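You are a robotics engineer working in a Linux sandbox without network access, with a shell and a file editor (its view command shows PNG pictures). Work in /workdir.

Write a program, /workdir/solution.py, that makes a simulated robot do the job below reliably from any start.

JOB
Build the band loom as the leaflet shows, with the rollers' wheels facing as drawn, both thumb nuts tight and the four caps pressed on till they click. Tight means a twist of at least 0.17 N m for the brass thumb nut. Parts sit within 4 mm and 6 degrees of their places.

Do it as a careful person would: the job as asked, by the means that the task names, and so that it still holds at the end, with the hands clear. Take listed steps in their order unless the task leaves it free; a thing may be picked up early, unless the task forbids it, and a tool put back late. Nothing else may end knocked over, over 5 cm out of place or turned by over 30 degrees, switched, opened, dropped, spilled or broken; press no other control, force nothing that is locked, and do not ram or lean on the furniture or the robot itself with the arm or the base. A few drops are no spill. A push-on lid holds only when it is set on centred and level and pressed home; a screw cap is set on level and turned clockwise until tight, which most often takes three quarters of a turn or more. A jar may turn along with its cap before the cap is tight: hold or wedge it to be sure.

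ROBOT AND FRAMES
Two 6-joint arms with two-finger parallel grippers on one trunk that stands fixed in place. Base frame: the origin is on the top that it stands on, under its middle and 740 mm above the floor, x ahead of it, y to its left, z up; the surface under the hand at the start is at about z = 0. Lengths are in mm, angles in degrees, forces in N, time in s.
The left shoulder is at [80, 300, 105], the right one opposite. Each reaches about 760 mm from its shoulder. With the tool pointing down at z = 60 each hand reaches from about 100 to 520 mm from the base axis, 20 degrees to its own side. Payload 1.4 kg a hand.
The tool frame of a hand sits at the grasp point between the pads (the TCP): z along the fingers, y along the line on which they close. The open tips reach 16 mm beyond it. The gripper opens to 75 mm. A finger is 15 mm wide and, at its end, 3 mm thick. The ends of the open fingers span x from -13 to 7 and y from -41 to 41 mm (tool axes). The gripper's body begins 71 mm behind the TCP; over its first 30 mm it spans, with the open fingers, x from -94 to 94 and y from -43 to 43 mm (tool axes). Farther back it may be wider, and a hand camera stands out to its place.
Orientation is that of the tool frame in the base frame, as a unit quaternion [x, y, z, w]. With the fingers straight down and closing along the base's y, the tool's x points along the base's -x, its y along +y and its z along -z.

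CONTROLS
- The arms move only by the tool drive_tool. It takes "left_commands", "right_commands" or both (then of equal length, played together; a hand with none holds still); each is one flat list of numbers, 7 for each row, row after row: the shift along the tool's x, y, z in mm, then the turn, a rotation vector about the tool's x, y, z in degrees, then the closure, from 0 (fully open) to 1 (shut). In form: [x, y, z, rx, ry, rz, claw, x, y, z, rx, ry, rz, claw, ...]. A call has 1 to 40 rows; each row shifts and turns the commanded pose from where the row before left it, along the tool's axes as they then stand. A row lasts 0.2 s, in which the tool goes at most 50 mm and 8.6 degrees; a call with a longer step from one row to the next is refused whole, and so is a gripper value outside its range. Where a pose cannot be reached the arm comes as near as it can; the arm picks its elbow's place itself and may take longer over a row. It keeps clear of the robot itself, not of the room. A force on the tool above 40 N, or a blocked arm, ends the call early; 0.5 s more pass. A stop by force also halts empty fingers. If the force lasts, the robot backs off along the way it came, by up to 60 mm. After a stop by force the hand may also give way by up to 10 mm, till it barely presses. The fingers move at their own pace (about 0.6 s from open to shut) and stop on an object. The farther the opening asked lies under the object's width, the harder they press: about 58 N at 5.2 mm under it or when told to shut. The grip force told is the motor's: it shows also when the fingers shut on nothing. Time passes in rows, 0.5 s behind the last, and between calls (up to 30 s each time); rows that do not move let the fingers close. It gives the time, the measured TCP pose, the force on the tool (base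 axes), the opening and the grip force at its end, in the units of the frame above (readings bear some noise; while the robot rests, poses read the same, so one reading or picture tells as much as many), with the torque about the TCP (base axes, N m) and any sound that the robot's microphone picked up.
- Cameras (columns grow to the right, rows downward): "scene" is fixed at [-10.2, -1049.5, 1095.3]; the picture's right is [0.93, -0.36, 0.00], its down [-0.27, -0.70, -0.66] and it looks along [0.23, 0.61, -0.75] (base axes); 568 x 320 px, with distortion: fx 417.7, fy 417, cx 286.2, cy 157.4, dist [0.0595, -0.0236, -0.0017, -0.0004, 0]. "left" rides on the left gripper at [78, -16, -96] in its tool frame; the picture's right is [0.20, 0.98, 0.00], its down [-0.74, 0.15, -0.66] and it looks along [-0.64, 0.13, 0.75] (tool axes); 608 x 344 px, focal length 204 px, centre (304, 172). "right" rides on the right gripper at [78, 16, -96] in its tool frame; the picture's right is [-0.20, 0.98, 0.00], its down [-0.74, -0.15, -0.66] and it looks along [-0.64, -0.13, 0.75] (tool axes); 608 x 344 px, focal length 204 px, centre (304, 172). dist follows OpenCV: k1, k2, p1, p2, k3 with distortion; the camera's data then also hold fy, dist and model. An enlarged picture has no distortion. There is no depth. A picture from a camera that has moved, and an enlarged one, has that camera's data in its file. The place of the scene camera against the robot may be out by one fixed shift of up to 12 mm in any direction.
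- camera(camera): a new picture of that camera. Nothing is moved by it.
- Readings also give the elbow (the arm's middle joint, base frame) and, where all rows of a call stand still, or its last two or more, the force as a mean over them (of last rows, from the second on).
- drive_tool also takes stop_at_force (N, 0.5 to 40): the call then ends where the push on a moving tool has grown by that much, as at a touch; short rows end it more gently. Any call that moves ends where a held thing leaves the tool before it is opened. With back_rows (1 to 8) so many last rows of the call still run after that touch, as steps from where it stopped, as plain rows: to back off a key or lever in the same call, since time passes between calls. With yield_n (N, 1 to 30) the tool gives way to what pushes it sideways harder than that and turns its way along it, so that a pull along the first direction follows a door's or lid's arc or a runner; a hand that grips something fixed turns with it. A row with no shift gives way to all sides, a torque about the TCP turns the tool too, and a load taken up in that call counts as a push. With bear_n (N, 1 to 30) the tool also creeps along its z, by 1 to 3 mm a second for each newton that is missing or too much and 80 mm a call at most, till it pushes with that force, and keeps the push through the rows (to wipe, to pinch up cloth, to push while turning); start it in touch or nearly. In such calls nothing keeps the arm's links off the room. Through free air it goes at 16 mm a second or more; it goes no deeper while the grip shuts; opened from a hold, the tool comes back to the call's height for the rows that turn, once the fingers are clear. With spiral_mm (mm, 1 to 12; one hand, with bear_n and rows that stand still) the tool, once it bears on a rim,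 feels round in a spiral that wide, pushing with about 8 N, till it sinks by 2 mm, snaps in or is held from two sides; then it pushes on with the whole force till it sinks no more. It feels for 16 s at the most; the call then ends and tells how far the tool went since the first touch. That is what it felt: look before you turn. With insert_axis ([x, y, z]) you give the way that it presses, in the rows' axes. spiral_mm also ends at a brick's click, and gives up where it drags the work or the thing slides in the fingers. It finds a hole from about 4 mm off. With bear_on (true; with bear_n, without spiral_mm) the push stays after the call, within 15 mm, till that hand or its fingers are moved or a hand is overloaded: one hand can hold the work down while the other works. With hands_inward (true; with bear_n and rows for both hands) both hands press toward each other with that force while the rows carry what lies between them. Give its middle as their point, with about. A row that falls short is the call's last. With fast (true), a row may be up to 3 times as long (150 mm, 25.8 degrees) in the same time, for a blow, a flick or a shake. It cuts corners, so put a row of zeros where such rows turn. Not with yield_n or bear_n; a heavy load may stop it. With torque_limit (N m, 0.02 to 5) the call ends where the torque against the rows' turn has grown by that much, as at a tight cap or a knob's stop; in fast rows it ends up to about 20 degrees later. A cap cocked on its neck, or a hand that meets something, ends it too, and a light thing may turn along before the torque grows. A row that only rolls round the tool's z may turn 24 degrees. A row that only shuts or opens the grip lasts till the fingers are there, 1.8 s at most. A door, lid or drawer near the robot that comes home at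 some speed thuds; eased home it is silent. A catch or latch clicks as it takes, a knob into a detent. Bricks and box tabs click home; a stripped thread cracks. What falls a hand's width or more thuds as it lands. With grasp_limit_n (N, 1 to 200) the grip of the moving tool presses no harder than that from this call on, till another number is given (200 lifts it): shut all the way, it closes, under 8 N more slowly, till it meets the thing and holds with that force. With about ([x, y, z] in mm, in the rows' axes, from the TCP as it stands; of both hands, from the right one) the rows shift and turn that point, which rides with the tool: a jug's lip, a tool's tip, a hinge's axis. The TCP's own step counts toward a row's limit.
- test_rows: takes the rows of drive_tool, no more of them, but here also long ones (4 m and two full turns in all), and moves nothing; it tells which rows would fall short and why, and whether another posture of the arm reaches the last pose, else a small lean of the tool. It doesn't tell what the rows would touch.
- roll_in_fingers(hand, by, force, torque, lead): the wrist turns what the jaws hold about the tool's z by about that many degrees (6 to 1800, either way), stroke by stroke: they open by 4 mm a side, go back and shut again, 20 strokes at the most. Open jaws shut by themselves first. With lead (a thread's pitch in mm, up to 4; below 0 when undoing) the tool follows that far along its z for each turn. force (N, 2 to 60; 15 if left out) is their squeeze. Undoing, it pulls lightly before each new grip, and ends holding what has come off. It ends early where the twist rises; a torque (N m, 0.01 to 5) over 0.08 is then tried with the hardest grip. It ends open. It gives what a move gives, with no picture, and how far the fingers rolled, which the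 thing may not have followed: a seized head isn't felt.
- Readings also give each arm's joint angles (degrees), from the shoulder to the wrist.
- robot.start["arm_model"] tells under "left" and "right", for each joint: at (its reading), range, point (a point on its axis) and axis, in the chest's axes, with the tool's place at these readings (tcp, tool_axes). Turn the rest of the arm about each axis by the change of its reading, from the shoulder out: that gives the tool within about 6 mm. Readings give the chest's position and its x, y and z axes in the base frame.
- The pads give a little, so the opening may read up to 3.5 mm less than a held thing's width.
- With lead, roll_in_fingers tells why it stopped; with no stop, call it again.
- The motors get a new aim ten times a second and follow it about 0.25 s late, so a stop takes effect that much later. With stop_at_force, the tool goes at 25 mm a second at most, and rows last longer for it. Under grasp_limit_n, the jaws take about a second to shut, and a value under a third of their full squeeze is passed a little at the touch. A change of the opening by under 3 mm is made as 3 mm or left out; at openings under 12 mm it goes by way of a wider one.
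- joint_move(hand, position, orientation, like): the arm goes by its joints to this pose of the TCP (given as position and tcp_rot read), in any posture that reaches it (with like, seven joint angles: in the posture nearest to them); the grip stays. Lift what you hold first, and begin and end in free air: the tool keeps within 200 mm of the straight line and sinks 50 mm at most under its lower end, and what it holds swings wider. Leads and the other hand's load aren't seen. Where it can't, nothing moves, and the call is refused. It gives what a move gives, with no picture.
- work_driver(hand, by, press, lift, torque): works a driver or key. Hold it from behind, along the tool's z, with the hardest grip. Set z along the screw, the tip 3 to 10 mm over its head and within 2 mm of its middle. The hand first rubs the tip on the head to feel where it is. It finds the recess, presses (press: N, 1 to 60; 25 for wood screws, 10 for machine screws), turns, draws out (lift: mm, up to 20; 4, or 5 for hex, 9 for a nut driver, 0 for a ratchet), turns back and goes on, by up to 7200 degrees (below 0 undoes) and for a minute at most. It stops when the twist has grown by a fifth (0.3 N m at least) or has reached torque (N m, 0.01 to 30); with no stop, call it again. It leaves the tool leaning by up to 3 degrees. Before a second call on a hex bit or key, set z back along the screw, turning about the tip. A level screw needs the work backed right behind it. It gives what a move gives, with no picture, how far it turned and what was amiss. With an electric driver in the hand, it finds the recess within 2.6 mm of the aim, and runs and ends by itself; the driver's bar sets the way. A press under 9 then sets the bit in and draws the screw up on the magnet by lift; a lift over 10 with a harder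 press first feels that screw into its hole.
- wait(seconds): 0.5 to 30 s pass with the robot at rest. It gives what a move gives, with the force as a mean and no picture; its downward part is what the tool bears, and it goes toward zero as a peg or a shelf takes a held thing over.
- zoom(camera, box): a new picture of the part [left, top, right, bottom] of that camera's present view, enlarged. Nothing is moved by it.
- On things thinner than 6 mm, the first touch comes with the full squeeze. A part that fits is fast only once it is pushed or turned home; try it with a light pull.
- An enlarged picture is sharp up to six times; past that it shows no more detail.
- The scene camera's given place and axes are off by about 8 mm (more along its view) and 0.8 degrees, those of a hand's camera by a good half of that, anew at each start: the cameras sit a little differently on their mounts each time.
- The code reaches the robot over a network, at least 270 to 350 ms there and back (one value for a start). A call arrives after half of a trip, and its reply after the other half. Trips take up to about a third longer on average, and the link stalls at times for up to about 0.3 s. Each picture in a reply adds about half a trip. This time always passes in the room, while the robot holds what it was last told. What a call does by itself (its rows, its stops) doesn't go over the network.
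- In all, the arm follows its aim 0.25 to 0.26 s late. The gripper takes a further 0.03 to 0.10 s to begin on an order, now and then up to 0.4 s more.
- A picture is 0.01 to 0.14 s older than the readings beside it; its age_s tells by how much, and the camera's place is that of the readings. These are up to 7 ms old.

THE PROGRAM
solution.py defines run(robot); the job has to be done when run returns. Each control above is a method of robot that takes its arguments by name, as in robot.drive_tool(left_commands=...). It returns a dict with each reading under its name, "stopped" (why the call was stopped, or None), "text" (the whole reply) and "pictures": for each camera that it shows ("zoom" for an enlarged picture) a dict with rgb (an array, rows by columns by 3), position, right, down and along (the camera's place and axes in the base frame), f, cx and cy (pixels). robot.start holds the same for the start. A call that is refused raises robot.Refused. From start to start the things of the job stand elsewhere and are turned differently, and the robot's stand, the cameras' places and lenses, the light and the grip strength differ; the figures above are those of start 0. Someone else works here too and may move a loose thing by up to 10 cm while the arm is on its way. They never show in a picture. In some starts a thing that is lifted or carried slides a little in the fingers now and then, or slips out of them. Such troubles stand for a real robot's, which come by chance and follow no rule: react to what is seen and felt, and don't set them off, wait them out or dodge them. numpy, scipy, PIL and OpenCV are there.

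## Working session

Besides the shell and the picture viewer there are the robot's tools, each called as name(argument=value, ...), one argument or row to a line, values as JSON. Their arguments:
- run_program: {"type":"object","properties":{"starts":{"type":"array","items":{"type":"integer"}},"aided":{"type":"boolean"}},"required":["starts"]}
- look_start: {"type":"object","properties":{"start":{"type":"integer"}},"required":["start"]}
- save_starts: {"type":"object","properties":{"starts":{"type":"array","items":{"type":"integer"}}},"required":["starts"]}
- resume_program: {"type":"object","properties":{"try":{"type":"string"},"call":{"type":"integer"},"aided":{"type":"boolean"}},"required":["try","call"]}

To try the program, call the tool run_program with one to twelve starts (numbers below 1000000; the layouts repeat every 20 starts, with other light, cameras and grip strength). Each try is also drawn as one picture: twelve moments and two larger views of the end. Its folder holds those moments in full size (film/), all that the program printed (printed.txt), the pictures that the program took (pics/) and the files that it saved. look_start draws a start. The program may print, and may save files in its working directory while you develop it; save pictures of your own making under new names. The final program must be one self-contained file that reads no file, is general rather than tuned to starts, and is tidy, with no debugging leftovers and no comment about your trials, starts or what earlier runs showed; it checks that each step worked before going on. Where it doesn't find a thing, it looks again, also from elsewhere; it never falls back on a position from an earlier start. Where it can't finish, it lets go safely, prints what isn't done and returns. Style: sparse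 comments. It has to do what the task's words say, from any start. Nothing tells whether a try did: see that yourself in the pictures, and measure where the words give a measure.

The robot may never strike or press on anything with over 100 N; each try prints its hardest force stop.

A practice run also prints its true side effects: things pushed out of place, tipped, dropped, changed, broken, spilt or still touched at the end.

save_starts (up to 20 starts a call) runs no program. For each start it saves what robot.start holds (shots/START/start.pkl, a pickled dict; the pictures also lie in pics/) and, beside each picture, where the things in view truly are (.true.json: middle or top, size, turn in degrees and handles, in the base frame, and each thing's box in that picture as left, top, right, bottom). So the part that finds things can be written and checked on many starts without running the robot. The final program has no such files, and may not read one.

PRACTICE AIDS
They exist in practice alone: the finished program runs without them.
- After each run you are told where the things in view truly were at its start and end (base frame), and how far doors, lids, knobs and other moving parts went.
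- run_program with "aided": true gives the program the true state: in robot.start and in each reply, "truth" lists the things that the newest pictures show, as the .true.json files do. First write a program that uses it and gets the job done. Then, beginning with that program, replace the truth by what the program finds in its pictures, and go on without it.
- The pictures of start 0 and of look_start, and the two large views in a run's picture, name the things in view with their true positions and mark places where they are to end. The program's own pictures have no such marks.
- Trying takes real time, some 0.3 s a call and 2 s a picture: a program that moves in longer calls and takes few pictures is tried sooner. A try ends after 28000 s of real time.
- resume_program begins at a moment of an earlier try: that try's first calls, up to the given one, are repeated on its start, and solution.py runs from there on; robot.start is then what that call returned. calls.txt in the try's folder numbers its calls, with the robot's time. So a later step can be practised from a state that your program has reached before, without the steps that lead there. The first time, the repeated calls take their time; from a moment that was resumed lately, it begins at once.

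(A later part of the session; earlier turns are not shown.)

```bash
cd /workdir && cat src/e_find.py
```

```text
class Kind:
    """A sort of thing: its shape, its colour, which of its solids bear that, and how it may rest."""

    def __init__(self, name, shape, tone, rests=(), painted=slice(None), twins=(), plain=1.0):
        self.name, self.shape, self.tone, self.plain = name, shape, tone, plain
        self.painted, self.twins = shape.solids[painted], [np.eye(4)] + [pose(R=R) for R in twins]
        self.yaws = np.arange(0, 360, 12) if len(twins) > 3 and not rests else np.arange(0, 180, 90 if len(twins) > 3 else 12)
        self.mark = np.concatenate([corners for _, corners in self.painted]).mean(0)
        self.rests = [pose(-Z * (shape.corners() @ R[2]).min(), R) for R in (np.eye(3), *rests)]

    def top(self, T):
        corners = apply(T, self.shape.corners())
        return corners[corners[:, 2] > T[2, 3]]

    def foot(self, T):
        corners = apply(T, self.shape.corners())
        return corners[corners[:, 2] < corners[:, 2].min() + 6]


HALF_TURNS = [rot(axis, 180) for axis in (Z, X, Y)]
ROUND = {name: [rot(axis, a) for a in range(15, 360, 15)] for name, axis in (("y", Y), ("z", Z))}
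BLUE, WOOD = ((-0.55, -0.08), (0.03, 0.5), (-1.6, 0.2)), ((0.09, 0.34), (-0.62, -0.19), (-1.1, 0.6))
BASE = base_shape()
RACK = Kind("rack", tray_shape(170), BLUE, painted=slice(1))
BOARD = Kind("board", tray_shape(160), BLUE, painted=slice(1))
BAR = Kind("bar", bar_shape(), ((0.11, 0.38), (-0.33, 0.0), (-1.5, -0.25)), [rot(Y, 90)], twins=HALF_TURNS)
NUT = Kind("nut", nut_shape(), ((0.06, 0.4), (-2.5, -0.62), (-1.3, 0.7)), [rot(X, 180)], twins=ROUND["z"])
POST = Kind("post", post_shape(), WOOD, [rot(X, 90)], twins=HALF_TURNS[:1], plain=0.0)
GREEN = Kind("green roller", roller_shape(False), ((-1.5, -0.28), (-1.1, -0.2), (-2, 0.5)), (), slice(1), ROUND["y"])
RED = Kind("red roller", roller_shape(True), ((0.55, 2.5), (-0.45, 0.3), (-1.5, 0.7)), (), slice(1), ROUND["y"], 0.5)
CAP = Kind("cap", cap_shape(), ((-0.2, 0.2), (-0.4, 0.2), (-5, -0.65)),
           [rot(X, 90), rot(X, 180), rot(Y, 90)], twins=HALF_TURNS[:1])
COMB = Kind("comb", comb_shape(), ((-0.1, 0.11), (-0.22, 0.08), (-0.6, 1)), [rot(Y, 90)], twins=HALF_TURNS[:1], plain=0.0)
PACK = Kind("card pack", pack_shape(), ((0.3, 0.8), (-1.4, -0.42), (-1, 0.7)), [rot(X, 90)], twins=HALF_TURNS[:1])


def colour_match(view, kind, T, covers=()):
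    """How well the kind's colour fills its outline at T (camera frame) and stops there; and the share in sight."""
    picture = view.pictures[0]
    toned, free = view.toned(picture, kind.tone), ~view.blind(picture)
    eye, mark = view.camera[:3, 3], apply(view.camera @ T, kind.mark)
    for shape, place in covers:
        nearer = [(planes, corners) for planes, corners in shape.solids if apply(place, corners)[:, 2].max() > mark[2]
                  and norm(apply(place, corners.mean(0)) - eye) < norm(mark - eye)]
        free &= view.outline(picture, nearer, inv(view.camera) @ place) == 0
    inside = view.outline(picture, kind.painted, T)
    size = int(np.clip(2.0 * picture.f / max(T[2, 3], 50), 1, 8))
    core = cv2.erode(inside, np.ones((size + 1,) * 2)) > 0
    ring = cv2.dilate(inside, np.ones((6 * size + 1,) * 2)) > cv2.dilate(inside, np.ones((2 * size + 1,) * 2))
    if (core & free).sum() < 12 or not (ring & free).any():
        return 0.0, 0.0
    whole = cv2.contourArea(cv2.convexHull(picture.project(apply(T, np.concatenate([c for _, c in kind.painted]))).astype("f")))
    return toned[core & free].mean() - kind.plain * toned[ring & free].mean(), min(1, (free & (inside > 0)).sum() / whole)


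def resting_spread(T, shift, turn, lift=2.0, tip=1.0):
    """How far off the pose of a thing that lies on something level may be."""
    return adjoint(pose(R=T[:3, :3].T)) @ np.diag([shift, shift, lift, tip, tip, turn])


def fit_lying(view, kind, T, shift, turn, covers):
    """Fits a part that lies at about T; a small one may lean steeply on something, which not every view shows."""
    def fit_from(T, lift, tip):
        return Fit(view.pictures, kind.shape, inv(view.camera) @ T, resting_spread(T, shift, turn, lift, tip), view.hidden(covers))

    level = fit_from(T, 2, 1)
    axes = circle(1, 6) if kind in (NUT, CAP) and level.score < 0.9 else ()
    steep = [pose(T[:3, 3] + 2 * Z, rot((*axis, 0), 25) @ T[:3, :3]) for axis in axes]
    leaning = max((fit_from(guess, 3, 6) for guess in (T, *steep)), key=lambda fit: fit.score)
    margin = 0.08 if abs(T[2, :3]).max() > 0.97 else 0.22
    return leaning if leaning.score > level.score + margin else level


def spots(view, kind, height):
    """Places at this height where the picture shows a patch of the kind's colour and about its size."""
    picture, camera = view.pictures[-1], view.camera
    mask = (view.toned(picture, kind.tone) & ~view.blind(picture)).astype(np.uint8)
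    mask = cv2.morphologyEx(cv2.morphologyEx(mask, cv2.MORPH_CLOSE, np.ones((3, 3))), cv2.MORPH_OPEN, np.ones((2, 2)))
    _, _, stats, middles = cv2.connectedComponentsWithStats(mask)
    sizes = np.sort(np.ptp(np.concatenate([corners for _, corners in kind.painted]), axis=0))
    for area, ray in zip(stats[1:, 4], picture.rays(middles[1:]) @ camera[:3, :3].T if len(stats) > 1 else ()):
        if ray[2] < -0.4 * norm(ray):
            depth = (height - camera[2, 3]) / ray[2]
            area *= (depth / picture.f) ** 2 / norm(ray)
            if 0.35 * sizes[0] * sizes[2] < area < 2.6 * sizes[1] * sizes[2] and depth * norm(ray) < 520:
                yield camera[:3, 3] + depth * ray


def match(view, kind, rest, place, reach, covers, yaws):
    """The best fit of a thing that rests so, with its mark near this place: (score, pose)."""
    picture, camera, best = view.pictures[-1], view.camera, (0.0, None)
    centred = shifted(rest, -apply(rest, kind.mark) * (1, 1, 0))
    slack = 2 if reach < 30 else 3
    step = slack * norm(place - camera[:3, 3]) / picture.f
    places = grid(place[0] + np.array([-reach, reach]), place[1] + np.array([-reach, reach]), step, place[2])
    for _, spot, yaw in peaks(picture.sweep(camera, kind.shape, centred, places, yaws, slack, view.blind(picture)), 2 * step, 2):
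        T = flat(*spot, yaw) @ centred
        fit = Fit(view.pictures, kind.shape, inv(camera) @ T, resting_spread(T, step, 0.5 * (yaws[1] - yaws[0])), view.hidden(covers))
        colour, share = colour_match(view, kind, fit.pose, covers)
        best = max(best, (fit.score * colour * min(1, share / 0.7), camera @ fit.pose), key=lambda v: v[0])
    return best


def colour_votes(views, tone, points):
    """For each point, how many views show it with this colour, and how many show it at all."""
    yes, all_ = np.zeros(len(points)), np.zeros(len(points))
    for view in views:
        picture, P = view.pictures[-1], apply(inv(view.camera), points)
        u, v = np.clip(np.rint(picture.project(P)), 0, picture.size - 1).astype(int).T
        seen = ~view.blind(picture)[v, u] & (P[:, 2] > 30) & (view.camera[2, 3] - points[:, 2] > 0.4 * norm(P))
        yes += seen & view.toned(picture, tone)[v, u]
        all_ += seen
    return yes, all_


def find_trays(views):
    """The poses, up to a half turn, of the two largest blue rectangles of a tray's size."""
    xs, ys = np.arange(0, 750, 4.0), np.arange(-800, 650, 4.0)
    cells = block(xs, ys, (TRAY_FLOOR,))
    yes, all_ = colour_votes(views, BLUE, cells)
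    blue = (np.minimum(3 * yes, all_) / (all_ + 0.2) - 0.15 * (all_ > 0)).reshape(len(xs), -1).astype("f")
    patch, found = grid((-180, 180), (-180, 180), 4), []
    for yaw in range(0, 180, 2):
        edge = (abs(patch @ rot(Z, yaw))[:, :2] - (78.5, 141)).max(1)
        kernel = np.where(edge < 0, 1 + 2 * (edge > -12), -3 * (edge < 16)).reshape(91, 91) / (edge < 0).sum()
        score = cv2.filter2D(blue, -1, kernel, borderType=cv2.BORDER_CONSTANT)
        top = np.flatnonzero((score == cv2.dilate(score, np.ones((31, 31)))) & (score > 0.3))
        found += [(score.flat[k], cells[k] * (1, 1, 0), yaw) for k in top]
    log("trays", [(round(float(s), 2), p[:2], y) for s, p, y in peaks(found, 150, 3)])
    return [flat(*place, yaw) for _, place, yaw in peaks(found, 150, 2)]


def fit_in_views(views, shape, T, shift, turn):
    """Corrects the place of a large thing that stands on the table: (score, pose)."""
    steps, weights = [], []
    for view in views:
        fit = Fit(view.pictures, shape, inv(view.camera) @ T, resting_spread(T, shift, turn, 2, 0.5), view.hidden())
        if fit.count > 80 and norm(fit.pose[:3, 3]) < 450:
            steps.append((*untwist(inv(T) @ view.camera @ fit.pose)[[0, 1, 5]], fit.score))
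            weights.append(fit.count * fit.score ** 6)
    if not sum(weights):
        return 0.0, T
    x, y, yaw, score = np.average(steps, 0, weights)
    return score, T @ flat(x, y, 0, yaw)
```

```bash
cd /workdir && cat src/f_shop.py
```

```text
PARKED = np.array([-45, -18, 98, 72, 90, 0.0])
STOWED = np.array([-45, -18, 98, 72, 90, -105.0])  # the cameras face the work
TABLE = grid((90, 610), (-660, 290), 25, 10)
MAST, RAILS, CRADLES = mast_shape(), rails_shape(), cradles_shape()
RACK_LAYOUT = [(POST, pose((x, y, 54))) for x, y in RACK_POSTS] + [(PACK, pose((-35, 61, 37))), (COMB, pose((49, 71, 47)))]
STOCK = {BAR: 1, NUT: 2, POST: 4, GREEN: 1, RED: 1, CAP: 4, COMB: 1, PACK: 1}


def wall_shape(x, y, lean):
    """Leaflets that lean back from this line."""
    return Shape().solid([(x + lean * z + back, side, z) for back in (0, 400) for side in y for z in (0, 330)])


class Part:
    """A loose part; goal is its place in the base's frame once it has been built in."""

    def __init__(self, kind, T):
        self.kind, self.pose, self.goal, self.lost, self.tried = kind, T, None, False, []


class Workshop:
    """The two arms and what is known of the table."""

    def __init__(self, robot):
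        self.hands = self.left, self.right = Hand(robot, "left"), Hand(robot, "right")
        self.random = np.random.default_rng(1)
        self.calibration = self.rack = self.board = None
        self.mast, self.room, self.parts, self.views = np.eye(4), np.zeros((0, 3)), [], []
        self.unknown = [wall_shape(420, (-900, 900), 0.3), Shape().solid(block((100, 700), (-900, 900), (0, 125))),
                        Shape().solid(block((100, 700), (330, 900), (0, 170)))]
        self.outlooks = {hand: self.sample_outlooks(hand) for hand in self.hands}

    @property
    def base(self):
        return self.calibration.base

    def sample_outlooks(self, hand):
        """High places for the hand to look from, with the camera's pose at each."""
        found = []
        for q in self.random.uniform((-65, -25, 40, 25, 45, -105), (70, 50, 140, 85, 135, 105), (16000, 6)):
            T = hand.chain.fk(q)
            if 170 < T[2, 3] < 270 and 130 < T[0, 3] < 450 and T[2, 2] < -0.68 and (T @ hand.mount)[2, 2] < -0.6:
                found.append((q, T))
        return found

    def place_of(self, part):
        return part.pose if part.goal is None else self.base @ part.goal

    def built(self):
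        return [part for part in self.parts if part.goal is not None]

    def things(self, *but):
        """Shapes and poses of all that is known to lie on the table."""
        things = [(BASE, self.base)] if self.calibration and BASE not in but else []
        for T, shapes in ((self.rack, (RACK.shape, RAILS)), (self.board, (BOARD.shape, CRADLES))):
            things += [(shape, T) for shape in shapes if T is not None]
        but += (self.left.load, self.right.load)
        return things + [(part.kind.shape, self.place_of(part)) for part in self.parts if part not in but and not part.lost]

    def fence(self):
        """Leaflets and other kits stand all round the loom's things, so only the room where these have lain counts as free."""
        corners = self.room = np.concatenate([apply(T, shape.corners()) for shape, T in self.things()] + [self.room])
        corners = np.r_[corners, corners[:8] + 40 * X]
        right, left = corners[:, 1].min(), corners[:, 1].max()
        self.unknown = [Shape().solid(block((100, 700), (left + near, 1000), (0, high))) for near, high in ((15, 50), (150, 170))]
        leaning = [(x, right - 45 - 0.6 * z - back, z) for x, back, z in block((400, 800), (0, 400), (0, 330))]
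        self.unknown.append(Shape().solid(leaning))
        for y in np.arange(-900, 900, 100):
            near = abs(corners[:, 1] - np.clip(y + 50, right, left)) < 170
            self.unknown.append(wall_shape(corners[near, 0].max(initial=420) + 8, (y, y + 100), 0.62))

    def obstacles(self, hand, but=None, parked=False, coming=()):
        other = self.hands[hand is self.left]
        q = PARKED if parked else other.q
        joints, arm, cube = apply(other.arm.foot, other.chain.frames(q)[0]), Shape(), block(*[(-50, 50)] * 3)
        for a, b in zip(joints[:4], joints[1:5]):
            arm.solid(np.r_[a + cube, b + cube])
        arm.solid(apply(other.arm.tool(q), gripper_points(75)))
        return Obstacles(self.things(but) + [(MAST, self.mast), *coming] + [(shape, np.eye(4)) for shape in (arm, *self.unknown)])

    def travel(self, hand, q, opening=None):
        points = gripper_points(round(max(hand.opening, opening or 0)))
        if hand.load:
            corners = apply(hand.in_tool, hand.load.kind.shape.corners())
            points = np.r_[points, corners, corners - hand.slide() * hand.tool[2, :3]]
        hand.sync()
        hand.follow(self.obstacles(hand).route(hand, hand.q, q, points)[1:], opening=opening)

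    def park(self, hand, q=PARKED):
        if abs(hand.q - q).max() > 3:
            self.travel(hand, q)

    def seen(self, camera, points, reach):
        """Which points a camera at this pose sees steeply from above, clear of the fingers."""
        P = apply(inv(camera), points)
        u, v = (P[:, :2] / np.maximum(P[:, 2:], 1) * FOCAL).T
        free = (abs(u) < 285) & (abs(v) < 155) & ((v < -45) | (abs(u) > 175 + 0.5 * v))
        return free & (norm(P) < reach) & (camera[2, 3] - points[:, 2] > 0.6 * norm(P))

    def go_look(self, hand, merit):
        """Goes to the outlook of the highest merit that can be reached."""
        obstacles, cameras = self.obstacles(hand), [hand.arm.foot @ T @ hand.mount for _, T in self.outlooks[hand]]
        ranks = [merit(q, camera) - 0.0005 * abs(q - hand.q).max() for (q, _), camera in zip(self.outlooks[hand], cameras)]
        for k in np.argsort(ranks)[::-1]:
            q = self.outlooks[hand][k][0]
            if ranks[k] <= 0:
                break
            if obstacles.clearance(hand, q, gripper_points(75)) > 20:
                try:
                    self.travel(hand, q, None if hand.load else 75)
                except Trouble:
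                    continue
                del self.outlooks[hand][k]
                return True
        return False

    def go_see(self, hand, points):
        """Goes to the outlook from which these points show largest and least hidden."""
        things, middle = Obstacles(self.things()), points.mean(0)

        def merit(q, camera):
            if not self.seen(camera, points, 420).all():
                return 0
            ray = camera[:3, 3] - middle
            across = np.linalg.svd(np.cross(points - middle, ray / norm(ray)), compute_uv=False)
            size = 150 * np.sqrt(across[0] * across[1]) / np.linalg.norm(points - middle) / norm(ray)
            return size * (1.1 - things.cover(camera, points))

        self.go_look(hand, merit)

    def fit_base(self, view, T, shift, turn, tip=0.5):
        """Fits the base, with the posts that stand in it, starting from the pose T."""
        hand, loom, covers = view.hand, Shape(rounding=0.2).add(BASE, np.eye(4)), self.things(BASE, *self.built())
        for part in self.built():
            if part.kind is POST:
                loom.add(part.kind.shape, part.goal)
            else:
                covers.append((part.kind.shape, T @ part.goal))
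        if hand.load:
            covers.append((hand.load.kind.shape, hand.tool @ hand.in_tool))
        return Fit(view.pictures, loom, inv(view.camera) @ T, np.diag([shift, shift, 6 * tip, tip, tip, turn]), view.hidden(covers))

    def find_base(self, hand):
        """Looks from one place after another till the base is found."""
        area, places = grid((200, 440), (-330, 120), 30, DECK), grid((150, 500), (-340, 130), 8)
        for _ in range(6):
            self.go_look(hand, lambda q, camera: self.seen(camera, area, 430).mean())
            view = hand.look()
            picture, camera, tip = view.pictures[0], view.camera, 0.7 if self.calibration else 2.5
            found = picture.sweep(camera, BASE, np.eye(4), places, np.arange(0, 360, 4), 4, view.blind(picture))
            fits = [self.fit_base(view, flat(*place, yaw + turn), 9, 3, tip)
                    for _, place, yaw in peaks(found, 14, 5) for turn in (0, 180)]
            best = max(fits, key=lambda fit: fit.score * (fit.count > 200))
            best = self.fit_base(view, camera @ best.pose, 4, 1, 0.8)
            log("base", hand.name, round(best.score, 2), best.count, [round(f.score, 2) for f in fits])
            if best.score > 0.78 and best.count > 200:
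                T = camera @ best.pose
                T = flat(*T[:2, 3], 0, yaw_of(T))
                if self.calibration:
                    self.calibration.base = T
                else:
                    self.calibration = Calibration([h.arm for h in self.hands], T)
                    self.calibration.add(hand.arm, view.q, view.way, hand.mount @ best.pose, best.cov)
                return
        raise BaseMoved("the loom's base was not found")

    def sight_base(self, view):
        """Gives the base's pose as this view shows it, and follows the base, which slides easily."""
        for shift, turn, least in ((4, 1.2, 0.8), (14, 5, 0.8), (2, 0.6, 0.62)):
            fit = self.fit_base(view, self.base, shift, turn)
            log("sight", view.hand.name, round(fit.score, 2), fit.count, untwist(inv(self.base) @ view.camera @ fit.pose), show=(view, fit))
            if fit.score > least and fit.count > 60 or fit.score > 0.92 and fit.count > 30:
                seen = view.camera @ fit.pose
                self.calibration.base = flat(*seen[:2, 3], 0, yaw_of(seen))
                return seen
        raise BaseMoved("the base is not where it was")

    def calibrate(self, hand):
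        """Looks at the base from where its seen place is least certain, till it is certain."""
        outline = apply(self.base, grid((-170, 170), (-60, 60), 30, DECK))
        views = []

        def merit(q, camera):
            share = self.seen(camera, outline, 380).mean()
            return share and share > 0.5 and share * np.trace(self.calibration.doubt(hand.arm, q, 0)[:3, :3]) ** 0.5

        while len(views) < 12 and sum(v[0] is hand.arm for v in self.calibration.views) < 7:
            if not self.go_look(hand, merit):
                break
            view = hand.look()
            spread = np.linalg.cholesky(self.calibration.doubt(hand.arm, view.q, view.way) + np.diag([1, 1, 1, .1, .1, .1]))
            fit = Fit(view.pictures, BASE, inv(view.camera) @ self.base, 1.3 * spread, view.hidden())
            log("calib", hand.name, round(fit.score, 2), fit.count, untwist(inv(self.base) @ view.camera @ fit.pose))
            if fit.score > 0.7 and fit.count > 140:
                self.calibration.add(hand.arm, view.q, view.way, hand.mount @ fit.pose, fit.cov)
            views.append(view)
        return views

    def survey(self, hand, cells, limit=6):
        """Looks till these cells of the table have been seen."""
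        views = []
        while len(cells) and len(views) < limit:
            if not self.go_look(hand, lambda q, camera: self.seen(camera, cells, 440).sum() / 100):
                break
            views.append(hand.look())
            cells = cells[~self.seen(views[-1].camera, cells, 460)]
        return views, cells

    def balance(self, hand, views):
        """Sets a camera's white from the base's wood and the brightness of its pictures."""
        wood, colours = apply(self.base, np.r_[grid((-35, 55), (20, 55), 10, DECK), grid((90, 160), (-25, 25), 10, DECK)]), []
        for view in views:
            picture, P = view.pictures[-1], apply(inv(view.camera), wood)
            pixels = picture.project(P)
            colours += list(picture.sample(pixels[None])[0][picture.inside(pixels) & ~view.hidden()(P)])
        level = 0.95 * np.median([np.percentile(view.pictures[-1].rgb[..., 1], 85) for view in views])
        hand.white = (level * np.median([c / max(c[1], 1) for c in colours], axis=0) / (1.15, 1, 0.75)).astype("f")

    def place_trays(self):
        """Tells the rack, with its upright parts, from the rollers' board."""
        trays, loaded = find_trays(self.views), Shape(rounding=0.2).add(RACK.shape, np.eye(4)).add(RAILS, np.eye(4))
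        for kind, T in RACK_LAYOUT:
            loaded.add(kind.shape, T)
        loaded.edges = loaded.edges[::2]
        near = [[view for view in self.views if norm((view.camera - T)[:2, 3]) < 420] for T in trays]
        fits = []
        for (k, T), turn in itertools.product(enumerate(trays), (0, 180)):
            score, T = fit_in_views(near[k], loaded, T @ flat(0, 0, 0, turn), 6, 2)
            yes, all_ = colour_votes(near[k], PACK.tone, apply(T @ dict(RACK_LAYOUT)[PACK], block((-15, 0, 15), (0,), (10, 25))))
            fits.append((score + 0.3 * yes.sum() / (1 + all_.sum()), T, k))
        log("racks", [round(fit[0], 2) for fit in fits])
        score, rack, k = max(fits, key=lambda fit: fit[0], default=(0, None, 0))
        if score < 0.65 or len(trays) < 2:
            return False
        self.rack, self.board = rack, fit_in_views(near[1 - k], BOARD.shape, trays[1 - k], 6, 2)[1]
        self.parts = [Part(kind, rack @ T) for kind, T in RACK_LAYOUT]
        return True

    def floor(self, places):
        """The height of the table, tray or base under these places."""
        levels = ((self.base, (172, 66), DECK), (self.rack, (85, 145), TRAY_FLOOR), (self.board, (80, 145), TRAY_FLOOR))
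        return np.max([height * (abs(apply(inv(T), places)[..., :2]) < size).all(-1) for T, size, height in levels], axis=0)

    def detect(self, kind, views, rests):
        """Poses at which these views show parts of this kind that are not known yet, the surest first."""
        found, known = [], [self.place_of(p)[:3, 3] for p in self.parts if p.kind is kind and not p.lost]
        limit = apply(self.rack, block((-85, 85), (-145, 145), (0,)))[:, 1].max() + 15
        for view, rest in itertools.product(views, rests):
            height = apply(rest, kind.mark)[2]
            for spot in spots(view, kind, height + 4):
                floor = self.floor(spot) + (4.3 if kind in (GREEN, RED) and self.floor(spot) == TRAY_FLOOR else 0)
                eye = view.camera[:3, 3]
                spot = eye + (spot - eye) * (floor + height - eye[2]) / (spot[2] - eye[2])
                if not (40 < spot[0] < 720 and -800 < spot[1] < limit) or sum(norm(spot - f[2]) < 12 for f in found) > 3:
                    continue
                score, T = match(view, kind, rest, spot * (1, 1, 0) + Z * floor, 7, (), kind.yaws)
                score -= 0.08 * (rest is not kind.rests[0])
                if score > 0.3 and all(norm(T[:3, 3] - other) > 18 for other in known):
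                    found.append((score, T[:3, 3], spot, T))
        merged = []
        for _, place, _, T in peaks(found, 20, 12):
            scores = sorted([f[0] for f in found if norm(f[1] - place) < 14] + [0.3, 0.3])[::-1]
            merged.append((0.6 * scores[0] + 0.25 * scores[1] + 0.15 * scores[2], place, T))
        log("detect", kind.name, [(round(float(s), 2), p.round()) for s, p, _ in peaks(merged, 20, 6)])
        return [T for score, _, T in peaks(merged, 20, 12) if score > 0.45]

    def comb_through(self, kind, views, centre, radius):
        """Tries every place round a centre that shows the kind's colour; this also finds what leans or lies against its like."""
        places, found = grid(centre[0] + radius * np.array([-1, 1]), centre[1] + radius * np.array([-1, 1]), 4), []
        places[:, 2] = self.floor(places)
        for other in self.parts:
            places = places[norm((places - self.place_of(other)[:3, 3])[:, :2]) > 20 * (other.kind is kind and not other.lost)]
        for view, rest in itertools.product(views, kind.rests):
            picture, mark = view.pictures[-1], apply(rest, kind.mark)
            here, centred = places[colour_votes([view], kind.tone, places + mark * Z)[0] > 0], shifted(rest, -mark * (1, 1, 0))
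            hits = picture.sweep(view.camera, kind.shape, centred, here, kind.yaws, 2, view.blind(picture)) if len(here) else []
            for _, spot, yaw in peaks(hits, 15, 3):
                T = flat(*spot, yaw) @ centred
                fit = Fit(view.pictures, kind.shape, inv(view.camera) @ T, resting_spread(T, 4, 6, 4, 7), view.hidden(self.things()))
                colour, share = colour_match(view, kind, fit.pose, self.things())
                found.append((fit.score * colour * min(1, share / 0.6, fit.count / 30), view.camera @ fit.pose))
        log("comb", kind.name, [(round(float(s), 2), T[:3, 3].round(), round(tilt_of(T))) for s, T in sorted(found, key=lambda v: -v[0])[:4]])
        return [T for score, T in sorted(found, key=lambda v: -v[0]) if score > (0.5 if kind.plain else 0.75)]

    def inspect(self, hand, kind, T):
        """Takes a close look at a part found at about T, to tell how it rests."""
        self.go_see(hand, kind.top(T))
        view, place = hand.look(apply(T, 1.6 * kind.shape.corners())), apply(T, kind.mark) * (1, 1, 0)
        found = [match(view, kind, rest, place + self.floor(place) * Z, 6, self.things(), kind.yaws) for rest in kind.rests]
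        log("inspect", [round(float(score), 2) for score, _ in found])
        score, best = max(found, key=lambda v: v[0] + 0.05 * (v is found[0]))
        return best if score > 0.55 else T

    def take_stock(self):
        for kind, count in STOCK.items():
            count -= sum(part.kind is kind for part in self.parts)
            if count > 0:
                self.parts += [Part(kind, T) for T in self.detect(kind, self.views, kind.rests[:1])[:count]]
        return len(self.parts) == sum(STOCK.values())

    def place_mast(self):
        """Finds the robot's trunk among the places that the arms measure."""
        spread = np.diag([14, 14, 2, 0.3, 0.3, 0.01])
        fits = [(Fit(view.pictures, MAST, inv(view.camera), spread, view.hidden()), view) for view in self.views]
        fit, view = max(fits, key=lambda v: v[0].count * (v[0].score > 0.9))
        if fit.score > 0.9 and fit.count > 16:
            self.mast = flat(*(view.camera @ fit.pose)[:2, 3], 0, 0)

    def look_round(self, hand, views):
        """Looks at what these views have left unseen of the hand's side of the table."""
        cells = TABLE[(TABLE[:, 1] + 40) * hand.side > -30]
        for view in views:
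            cells = cells[~self.seen(view.camera, cells, 440)]
        self.views += views + self.survey(hand, cells)[0]
        self.park(hand)

    def start_up(self):
        for hand in self.hands:
            self.park(hand)
            for _ in range(4):
                if hand.fit_mount():
                    break
                self.go_look(hand, lambda q, camera: 1 + self.random.random())
            self.park(hand)
        self.find_base(self.right)
        for hand in (self.right, self.left):
            views = self.calibrate(hand)
            self.balance(hand, views)
            self.look_round(hand, views)
        for _ in range(2):
            if (self.rack is not None or self.place_trays()) and self.take_stock():
                break
            for hand in self.hands:
                self.look_round(hand, [])
        if self.rack is None and not self.place_trays():
            raise Trouble("the parts rack and board were not found")
        self.take_stock()
        self.face_board()
        self.place_mast()
        self.fence()
        for kind, count in STOCK.items():
            for _ in range(count - sum(part.kind is kind for part in self.parts)):
                self.parts.append(Part(kind, self.board))
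                self.parts[-1].lost = True

    def face_board(self):
        """Turns the board's pose so that its cradles lie at the rollers' end."""
        rollers = [apply(inv(self.board), part.pose[:3, 3])[1] for part in self.parts if part.kind in (GREEN, RED)]
        self.board = self.board @ flat(0, 0, 0, 180 * (sum(rollers) > 0))
```

```bash
cd /workdir && cat src/d_arm.py
```

```text
class Trouble(Exception):
    """A step did not work; the job looks again and tries anew."""


class Stopped(Trouble):
    """The robot ended a move early."""


class Refusal(Trouble):
    """The robot did not take a call."""


class BaseMoved(Trouble):
    """The loom's base is not where it was last seen."""


class View:
    """Pictures from one place of a hand's camera, the most enlarged first."""

    def __init__(self, hand, pictures):
        self.hand, self.pictures, self.q, self.way = hand, pictures, hand.q, hand.way
        self.gripper = gripper_shape(round(hand.opening))

    @property
    def camera(self):
        return self.hand.arm.tool(self.q, self.way) @ self.hand.mount

    def outline(self, picture, solids, T):
        """The pixels that these solids cover, at the pose T in the camera's frame."""
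        mask = np.zeros(picture.size[::-1], np.uint8)
        for _, corners in solids:
            P = apply(T, corners)
            if (P[:, 2] > 5).sum() > 2:
                pixels = np.clip(picture.project(P[P[:, 2] > 5]), -1e4, 1e4)
                cv2.fillConvexPoly(mask, cv2.convexHull(np.rint(pixels * 8).astype(np.int32)), 1, shift=3)
        return mask

    def blind(self, picture):
        """The pixels that the gripper covers, and the picture's rim."""
        mask = self.outline(picture, self.gripper.solids, inv(self.hand.mount))
        mask[:2] = mask[-2:] = mask[:, :2] = mask[:, -2:] = 1
        return cv2.dilate(mask, np.ones((1 + 2 * int(picture.f / 90),) * 2)) > 0

    def toned(self, picture, tone):
        """The pixels whose redness, blueness and brightness lie within these bounds."""
        rgb = cv2.GaussianBlur(picture.rgb, (0, 0), 0.7) / self.hand.white + 0.02
        values = np.log(np.dstack([rgb[..., ::2] / rgb[..., 1:2], rgb.max(2)]))
        return cv2.inRange(values, *np.transpose(tone).astype(float)) > 0

    def hidden(self, things=()):
        """A test for points in the camera's frame that the fingers or these things cover."""
        mount, camera = self.hand.mount, self.camera
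        covers = [(self.gripper, mount, 1.5)] + [(shape, inv(T) @ camera, 1.5) for shape, T in things]
        return lambda P: np.any([shape.hides(T[:3, 3], apply(T, P), grow) for shape, T, grow in covers], axis=0)


class Hand:
    """One arm. It keeps track of the commanded joint angles and leads them by the joints' friction."""
    FRICTION = np.array([0.22, 0.55, 0.55, 0.28, 0.44, 0.37])
    STIFFNESS = np.array([1400, 1400, 1400, 220, 250, 200])  # N mm for a degree

    def __init__(self, robot, name):
        start = robot.start
        self.robot, self.name, self.side = robot, name, 1 if name == "left" else -1
        self.chain = Chain(start["arm_model"][name], np.array(start["chest position"]))
        self.arm = Kinematics(self.chain)
        self.q, self.way = np.delete(start[name + "_joint angles"], 2), np.zeros(6)
        self.clicked = False
        self.read(start)
        self.cmd, self.synced, self.claw = self.q, False, 0.0
        self.load = self.hold = self.in_tool = None
        self.mount = self.told_mount = inv(self.chain.fk(self.q)) @ camera_pose(start["pictures"][name])
        self.white = np.ones(3)

    @property
    def tool(self):
        return self.arm.tool(self.q, self.way)

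    def pass_through(self, q):
        self.way, self.q = np.clip(self.way + (q - self.q) / 0.15, -1, 1), q

    def read(self, reply):
        told = np.delete(reply[self.name + "_joint angles"], 2)
        q = self.chain.ik(pose(reply[self.name + "_position"], self.chain.fk(told)[:3, :3]))
        self.pass_through(told if q is None or abs(q - told).max() > 1 else q)
        self.opening, self.torque = reply[self.name + "_opening"], reply[self.name + "_ft_torque"]

    def call(self, control, **arguments):
        """Calls the robot and listens for a cap's click."""
        try:
            reply = getattr(self.robot, control)(**arguments)
        except self.robot.Refused as refusal:
            raise Refusal(str(refusal)) from None
        self.clicked |= bool(re.search(r"heard:.*(snap|click)", reply["text"]))
        return reply

    def sync(self):
        """Sets the robot's command, which creeps away over many rows, to the one kept here."""
        T = self.chain.fk(self.cmd)
        with contextlib.suppress(Refusal):
            self.read(self.call("joint_move", hand=self.name, position=T[:3, 3].tolist(), like=np.insert(self.cmd, 2, 0).tolist(),
                                orientation=Rotation.from_matrix(T[:3, :3]).as_quat().tolist()))
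            self.synced = True

    def steps(self, commands):
        """The robot's rows for these commanded joint angles."""
        poses, claw = [self.chain.fk(q) for q in (self.cmd, *commands)], float(np.clip(self.claw, 0, 1))
        return {self.name + "_commands": [v for A, B in zip(poses, poses[1:]) for v in (*untwist(inv(A) @ B).round(4).tolist(), claw)]}

    def folded(self, q):
        """Whether the hand comes so near its own shoulder that it may meet the arm."""
        return q[2] > 126 + 0.6 * max(0, 65 - q[3])

    def cramped(self, q):
        """Whether the folded arm also has its camera turned toward the trunk."""
        return q[2] > 132 and q[3] > 62 and q[5] > 35

    def near_body(self, q):
        """Whether the hand is near one of the shoulders."""
        return self.folded(q) or norm((self.chain.fk(q)[:3, 3] - self.chain.foot * (1, -1, 1))[:2]) < 170

    def reaches(self, path):
        """Asks the robot, where there is doubt, whether the arm stays clear of the body along this path, with some margin."""
        count = max(2, 30 // len(path))
        rows = [q + np.array((0, -1.5, 1.2, 0, 0, 0) if q[2] > 115 else (1.2, 0.5, 0, 0, 0, 0)) * min(1, norm(q - self.q) / 15)
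                for a, b in zip(path, path[1:]) for q in np.linspace(a, b, count + 1)[1:]]
        if not any(self.near_body(q) for q in (path[0], *rows)):
            return True
        text = self.call("test_rows", **self.steps([*np.linspace(self.cmd, path[0], 9)[1:], *rows]))["text"]
        short = re.search(r"fall short: row ([\d, ]+)", text)
        return not short or max(map(int, re.findall(r"\d+", short[1]))) <= 8 + (norm(path[0] - self.q) < 1)

    def send(self, commands, **options):
        """Plays commanded joint angles, one set a row."""
        for first in range(0, len(commands), 40):
            batch, lag = commands[first:first + 40], self.q
            reply = self.call("drive_tool", **self.steps(batch), **options)
            for q in batch[:-1] if not reply["stopped"] else ():
                lag = np.clip(lag, q - self.FRICTION, q + self.FRICTION)
                self.pass_through(lag)
            self.read(reply)
            self.cmd = batch[-1]
            if reply["stopped"] or "out of reach" in reply["text"]:
                self.cmd, self.synced = self.q, "now the measured one" in reply["text"]
                raise Stopped(reply["stopped"] or "out of reach")

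    def rows(self, path, step, turn=7.0):
        """Joint angles along a path, no more than step mm and turn degrees apart."""
        rows = []
        for a, b in zip(path, path[1:]):
            poses = [self.chain.fk(a + (b - a) * t) for t in np.linspace(0, 1, 5)]
            far, angle = 4 * np.max([gap(A, B) for A, B in zip(poses, poses[1:])], axis=0)
            count = int(np.ceil(max(far / step, angle / turn, abs(b - a).max() / (1.3 * turn), 0.01)))
            rows += [a + (b - a) * (k + 1) / count for k in range(count)]
        return rows

    def led(self, rows):
        """The commands that make the joints follow these rows in spite of their friction."""
        commands, last, lead = [], self.q, np.clip(self.cmd - self.q, -self.FRICTION, self.FRICTION)
        for q in rows:
            moving = abs(q - last) > 0.04
            lead, last = np.where(moving, np.sign(q - last) * self.FRICTION, lead), np.where(moving, q, last)
            commands.append(last + lead)
        return commands

    def bearing(self, q):
        """How far the command must lie beyond each joint for a push of one newton straight down."""
        return -np.degrees(self.chain.fk(q)[2, :3] @ self.chain.jacobian(q)[:3]) / self.STIFFNESS

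    def follow(self, path, step=36.0, opening=None, turn=6.0, push=0, **options):
        if not self.synced:
            self.sync()
        commands = [q + push * self.bearing(q) if push else q for q in self.led(self.rows([self.q, *path], step, turn))]
        if opening is not None:
            self.claw = 1 - opening / 75
        self.send(self.rows([self.cmd, *commands], 46, 8.3), **options)

    def leaning(self, T):
        """T, leant outward about the TCP as far as the stop of the wrist and the arm's length ask."""
        across = np.cross(T[:3, 3] - self.chain.foot, Z)
        for _ in range(8):
            q = self.arm.angles(T)
            lean = 3 if q is None or q[2] < 26 else 0.6 * (q[3] - 86)
            if lean < 0.18:
                break
            T = pose(T[:3, 3], rot(across / norm(across), lean) @ T[:3, :3])
        return T

    def angles(self, T):
        T = self.leaning(T)
        q = self.arm.angles(T, self.way)
        if self.chain.margin(q) < -3:
            raise Trouble("out of reach")
        return self.arm.angles(T, np.clip(self.way + (q - self.q) / 0.15, -1, 1))

    def line(self, T, step=12.0, **options):
        """Moves the true tool straight to T."""
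        start = self.tool
        count = int(np.ceil(max(gap(start, T)[0] / min(step, 20), gap(start, T)[1] / 5, 0.01)))
        self.follow([self.angles(blend(start, T, (k + 1) / count)) for k in range(count)], step * 1.3, **options)

    def lead_to(self, goal):
        """How far the commands must lie beyond these angles to bring the resting joints there."""
        error, lag = goal - self.q, self.cmd - self.q
        seen = np.clip(abs(lag), 0.6 * self.FRICTION, 2.2 * self.FRICTION)
        lead = np.sign(error) * np.where(lag * error > 0, seen, np.minimum(seen, self.FRICTION))
        return np.where(abs(error) > 0.025, lead, 0.8 * lag - error)

    def settle(self, T, mm=0.6, degrees=0.4, tries=4):
        """Corrects the free tool till it rests at T."""
        for _ in range(tries):
            far, angle = gap(self.tool, T)
            if far < mm and angle < degrees:
                return True
            goal = self.angles(T)
            wrist = np.r_[0, 0, 0, (abs(goal - self.q) < degrees / 3)[3:]].astype(bool)
            goal = np.where(wrist, self.q, goal)
            J = self.chain.jacobian(goal)[:3, :3]
            goal[:3] += np.linalg.solve(J, (inv(self.arm.tool(goal, self.way)) @ T)[:3, 3] * wrist.any())
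            q = goal + self.lead_to(goal)
            self.send(self.rows([self.cmd, q], 12) + [q])
        return gap(self.tool, T)[0] < mm

    def relax(self):
        """Takes the push off whatever the tool bears on."""
        if self.synced:
            self.send(self.rows([self.cmd, self.q], 6) + [self.q])
        else:
            self.sync()

    def set_opening(self, opening):
        self.claw = 1 - opening / 75
        self.send([self.cmd])

    def holds(self, width):
        return -4 < self.opening - width < 2.5

    def slide(self):
        """How far the held part could slide down and still be held."""
        top = apply(self.tool @ self.in_tool, self.load.kind.shape.corners())[:, 2].max()
        return np.clip(top - self.tool[2, 3] + 4, 0, 40) * (self.load.kind in (POST, COMB, PACK))

    def slid(self, drop, turn=0):
        """How the held part would sit in the tool, had it slid down so far and turned so between the pads."""
        return shifted(pose(R=rot(Y, turn)) @ self.in_tool, -drop * self.tool[2, :3] * (1, 0, 1))

    def frame(self, points):
        """The box of the camera's picture round these points, if that is worth enlarging."""
        P = apply(inv(self.tool @ self.mount), points)
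        pixels = P[:, :2] / np.maximum(P[:, 2:], 10) * FOCAL + PICTURE / 2
        low, high = np.clip(pixels.min(0), 0, PICTURE), np.clip(pixels.max(0), 0, PICTURE)
        size = PICTURE * np.clip(((high - low + 16) / PICTURE).max(), 0.2, 1)
        corner = np.clip((low + high - size) / 2, 0, PICTURE - size)
        return [int(v) for v in (*corner, *(corner + size))] if size[0] < 0.8 * PICTURE[0] else None

    def look(self, points=None):
        """Takes the whole picture and an enlarged one round these points; anew if the hand moved in between."""
        box = None if points is None else self.frame(points)
        for _ in range(3):
            data = [self.call("zoom", camera=self.name, box=box)["pictures"]["zoom"]] if box else []
            data.append(self.call("camera", camera=self.name)["pictures"][self.name])
            if gap(camera_pose(data[0]), camera_pose(data[-1]))[0] < 0.5:
                break
        q = self.chain.ik(camera_pose(data[-1]) @ inv(self.told_mount))
        if q is not None and abs(q - self.q).max() < 5:
            self.pass_through(q)
        return View(self, [Picture(d) for d in data])

    def fit_mount(self):
        """Finds how the camera truly sits, from the outline of the open fingers."""
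        view = self.look(apply(self.tool, block((6,), (-55, 55), (15, -40))))
        spread = adjoint(self.told_mount) @ np.diag([2.5, 2.7, 5, 0.3, 0.3, 0.3])
        fit = Fit(view.pictures, finger_edges(self.opening), inv(self.told_mount), spread)
        if fit.score > 0.6:
            self.mount = inv(fit.pose)
        return fit.score > 0.6


class Obstacles:
    """Convex solids in the world, and the clearance that an arm has from them."""

    def __init__(self, things):
        planes, boxes = [], []
        for shape, T in things:
            for faces, corners in shape.solids:
                normal, corners = faces[:, :3] @ T[:3, :3].T, apply(T, corners)
                planes.append(np.c_[normal, faces[:, 3] - normal @ T[:3, 3]])
                boxes.append((corners.min(0), corners.max(0)))
        self.planes, self.boxes = planes, np.array(boxes)

    def distance(self, points, limit=25.0, table=True):
        least = min(limit, points[:, 2].min()) if table else limit
        near = (self.boxes[:, 0] < points.max(0) + limit) & (self.boxes[:, 1] > points.min(0) - limit)
        for k in np.flatnonzero(near.all(1)):
            outside = np.maximum(self.boxes[k, 0] - points, points - self.boxes[k, 1]).max(1)
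            close = outside < least
            if close.any():
                faces = (points[close] @ self.planes[k][:, :3].T + self.planes[k][:, 3]).max(1)
                least = min(least, np.maximum(faces, outside[close]).min())
        return least

    def cover(self, camera, points):
        """The share of these points that the solids hide from a camera at this pose."""
        ends = np.r_[points, [camera[:3, 3]]]
        near = (self.boxes[:, 0] < ends.max(0)) & (self.boxes[:, 1] > ends.min(0))
        return blocked([self.planes[k] for k in np.flatnonzero(near.all(1))], camera[:3, 3], points).mean()

    def clearance(self, hand, q, points):
        """points ride with the tool; the forearm and wrist are added as a row of balls."""
        joints, T = hand.chain.frames(q + hand.arm.zero)
        joints = apply(hand.arm.foot, joints)
        balls = np.r_[np.linspace(joints[2], joints[3], 5), joints[4:5]]
        return min(self.distance(apply(hand.arm.foot @ T @ hand.arm.seat, points)), self.distance(balls, 70) - 45)

    def along(self, hand, path, points, wanted, give_up):
        """By how much a path falls short of the wanted clearance, which narrows toward tight ends."""
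        rows = [path[0]] + hand.rows(path, 14, 4)
        ends = [self.clearance(hand, q, points) - 1.5 for q in (path[0], path[-1])]
        worst = 0.0
        for k in sorted(range(len(rows)), key=lambda k: k % 4):
            need = min(wanted, ends[0] + 2 * k, ends[1] + 2 * (len(rows) - 1 - k))
            room = self.clearance(hand, rows[k], points)
            worst = max(worst, need - room if room > min(3, *ends) else wanted)
            if worst >= give_up:
                break
        return worst

    def route(self, hand, start, goal, points, wanted=16.0):
        """A joint path that lifts the hand, and swerves, as far as needed."""
        best = (np.inf, None)
        for path in itertools.islice(detours(hand, start, goal), 400):
            short = self.along(hand, path, points, wanted, min(best[0], wanted))
            if short < min(best[0], wanted) and not hand.reaches(path):
                continue
            if short <= 0:
                return path
            best = min(best, (short, path), key=lambda v: v[0])
        if best[0] > wanted - 6:
            raise Trouble("no free way")
        return best[1]


def detours(hand, start, goal):
    """Joint paths from start to goal, the plainest first."""
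    random, back = np.random.default_rng(0), np.eye(6)[1]
    for a, b in sorted(itertools.product((0, 6, 13, 22, 34), repeat=2), key=lambda ab: sum(ab) + 0.1 * max(ab)):
        yield [start] + [start - a * back] * (a > 0) + [goal - b * back] * (b > 0) + [goal]
    lifted = [[hand.arm.angles(hand.leaning(shifted(hand.arm.tool(q), h * Z))) for h in (10, 40, 80)] for q in (start, goal)]
    while True:
        a, b = (poses[random.integers(3)] for poses in lifted)
        a, b = (end if hand.chain.margin(q) < 1 else q for q, end in ((a, start), (b, goal)))
        via = a + (b - a) * random.beta(0.6, 0.6, 6) + random.normal((0, -8, 0, -8, 0, 0), (8, 12, 12, 15, 8, 20))
        if hand.chain.margin(via) > 3:
            yield [start, a, via, b, goal]
```

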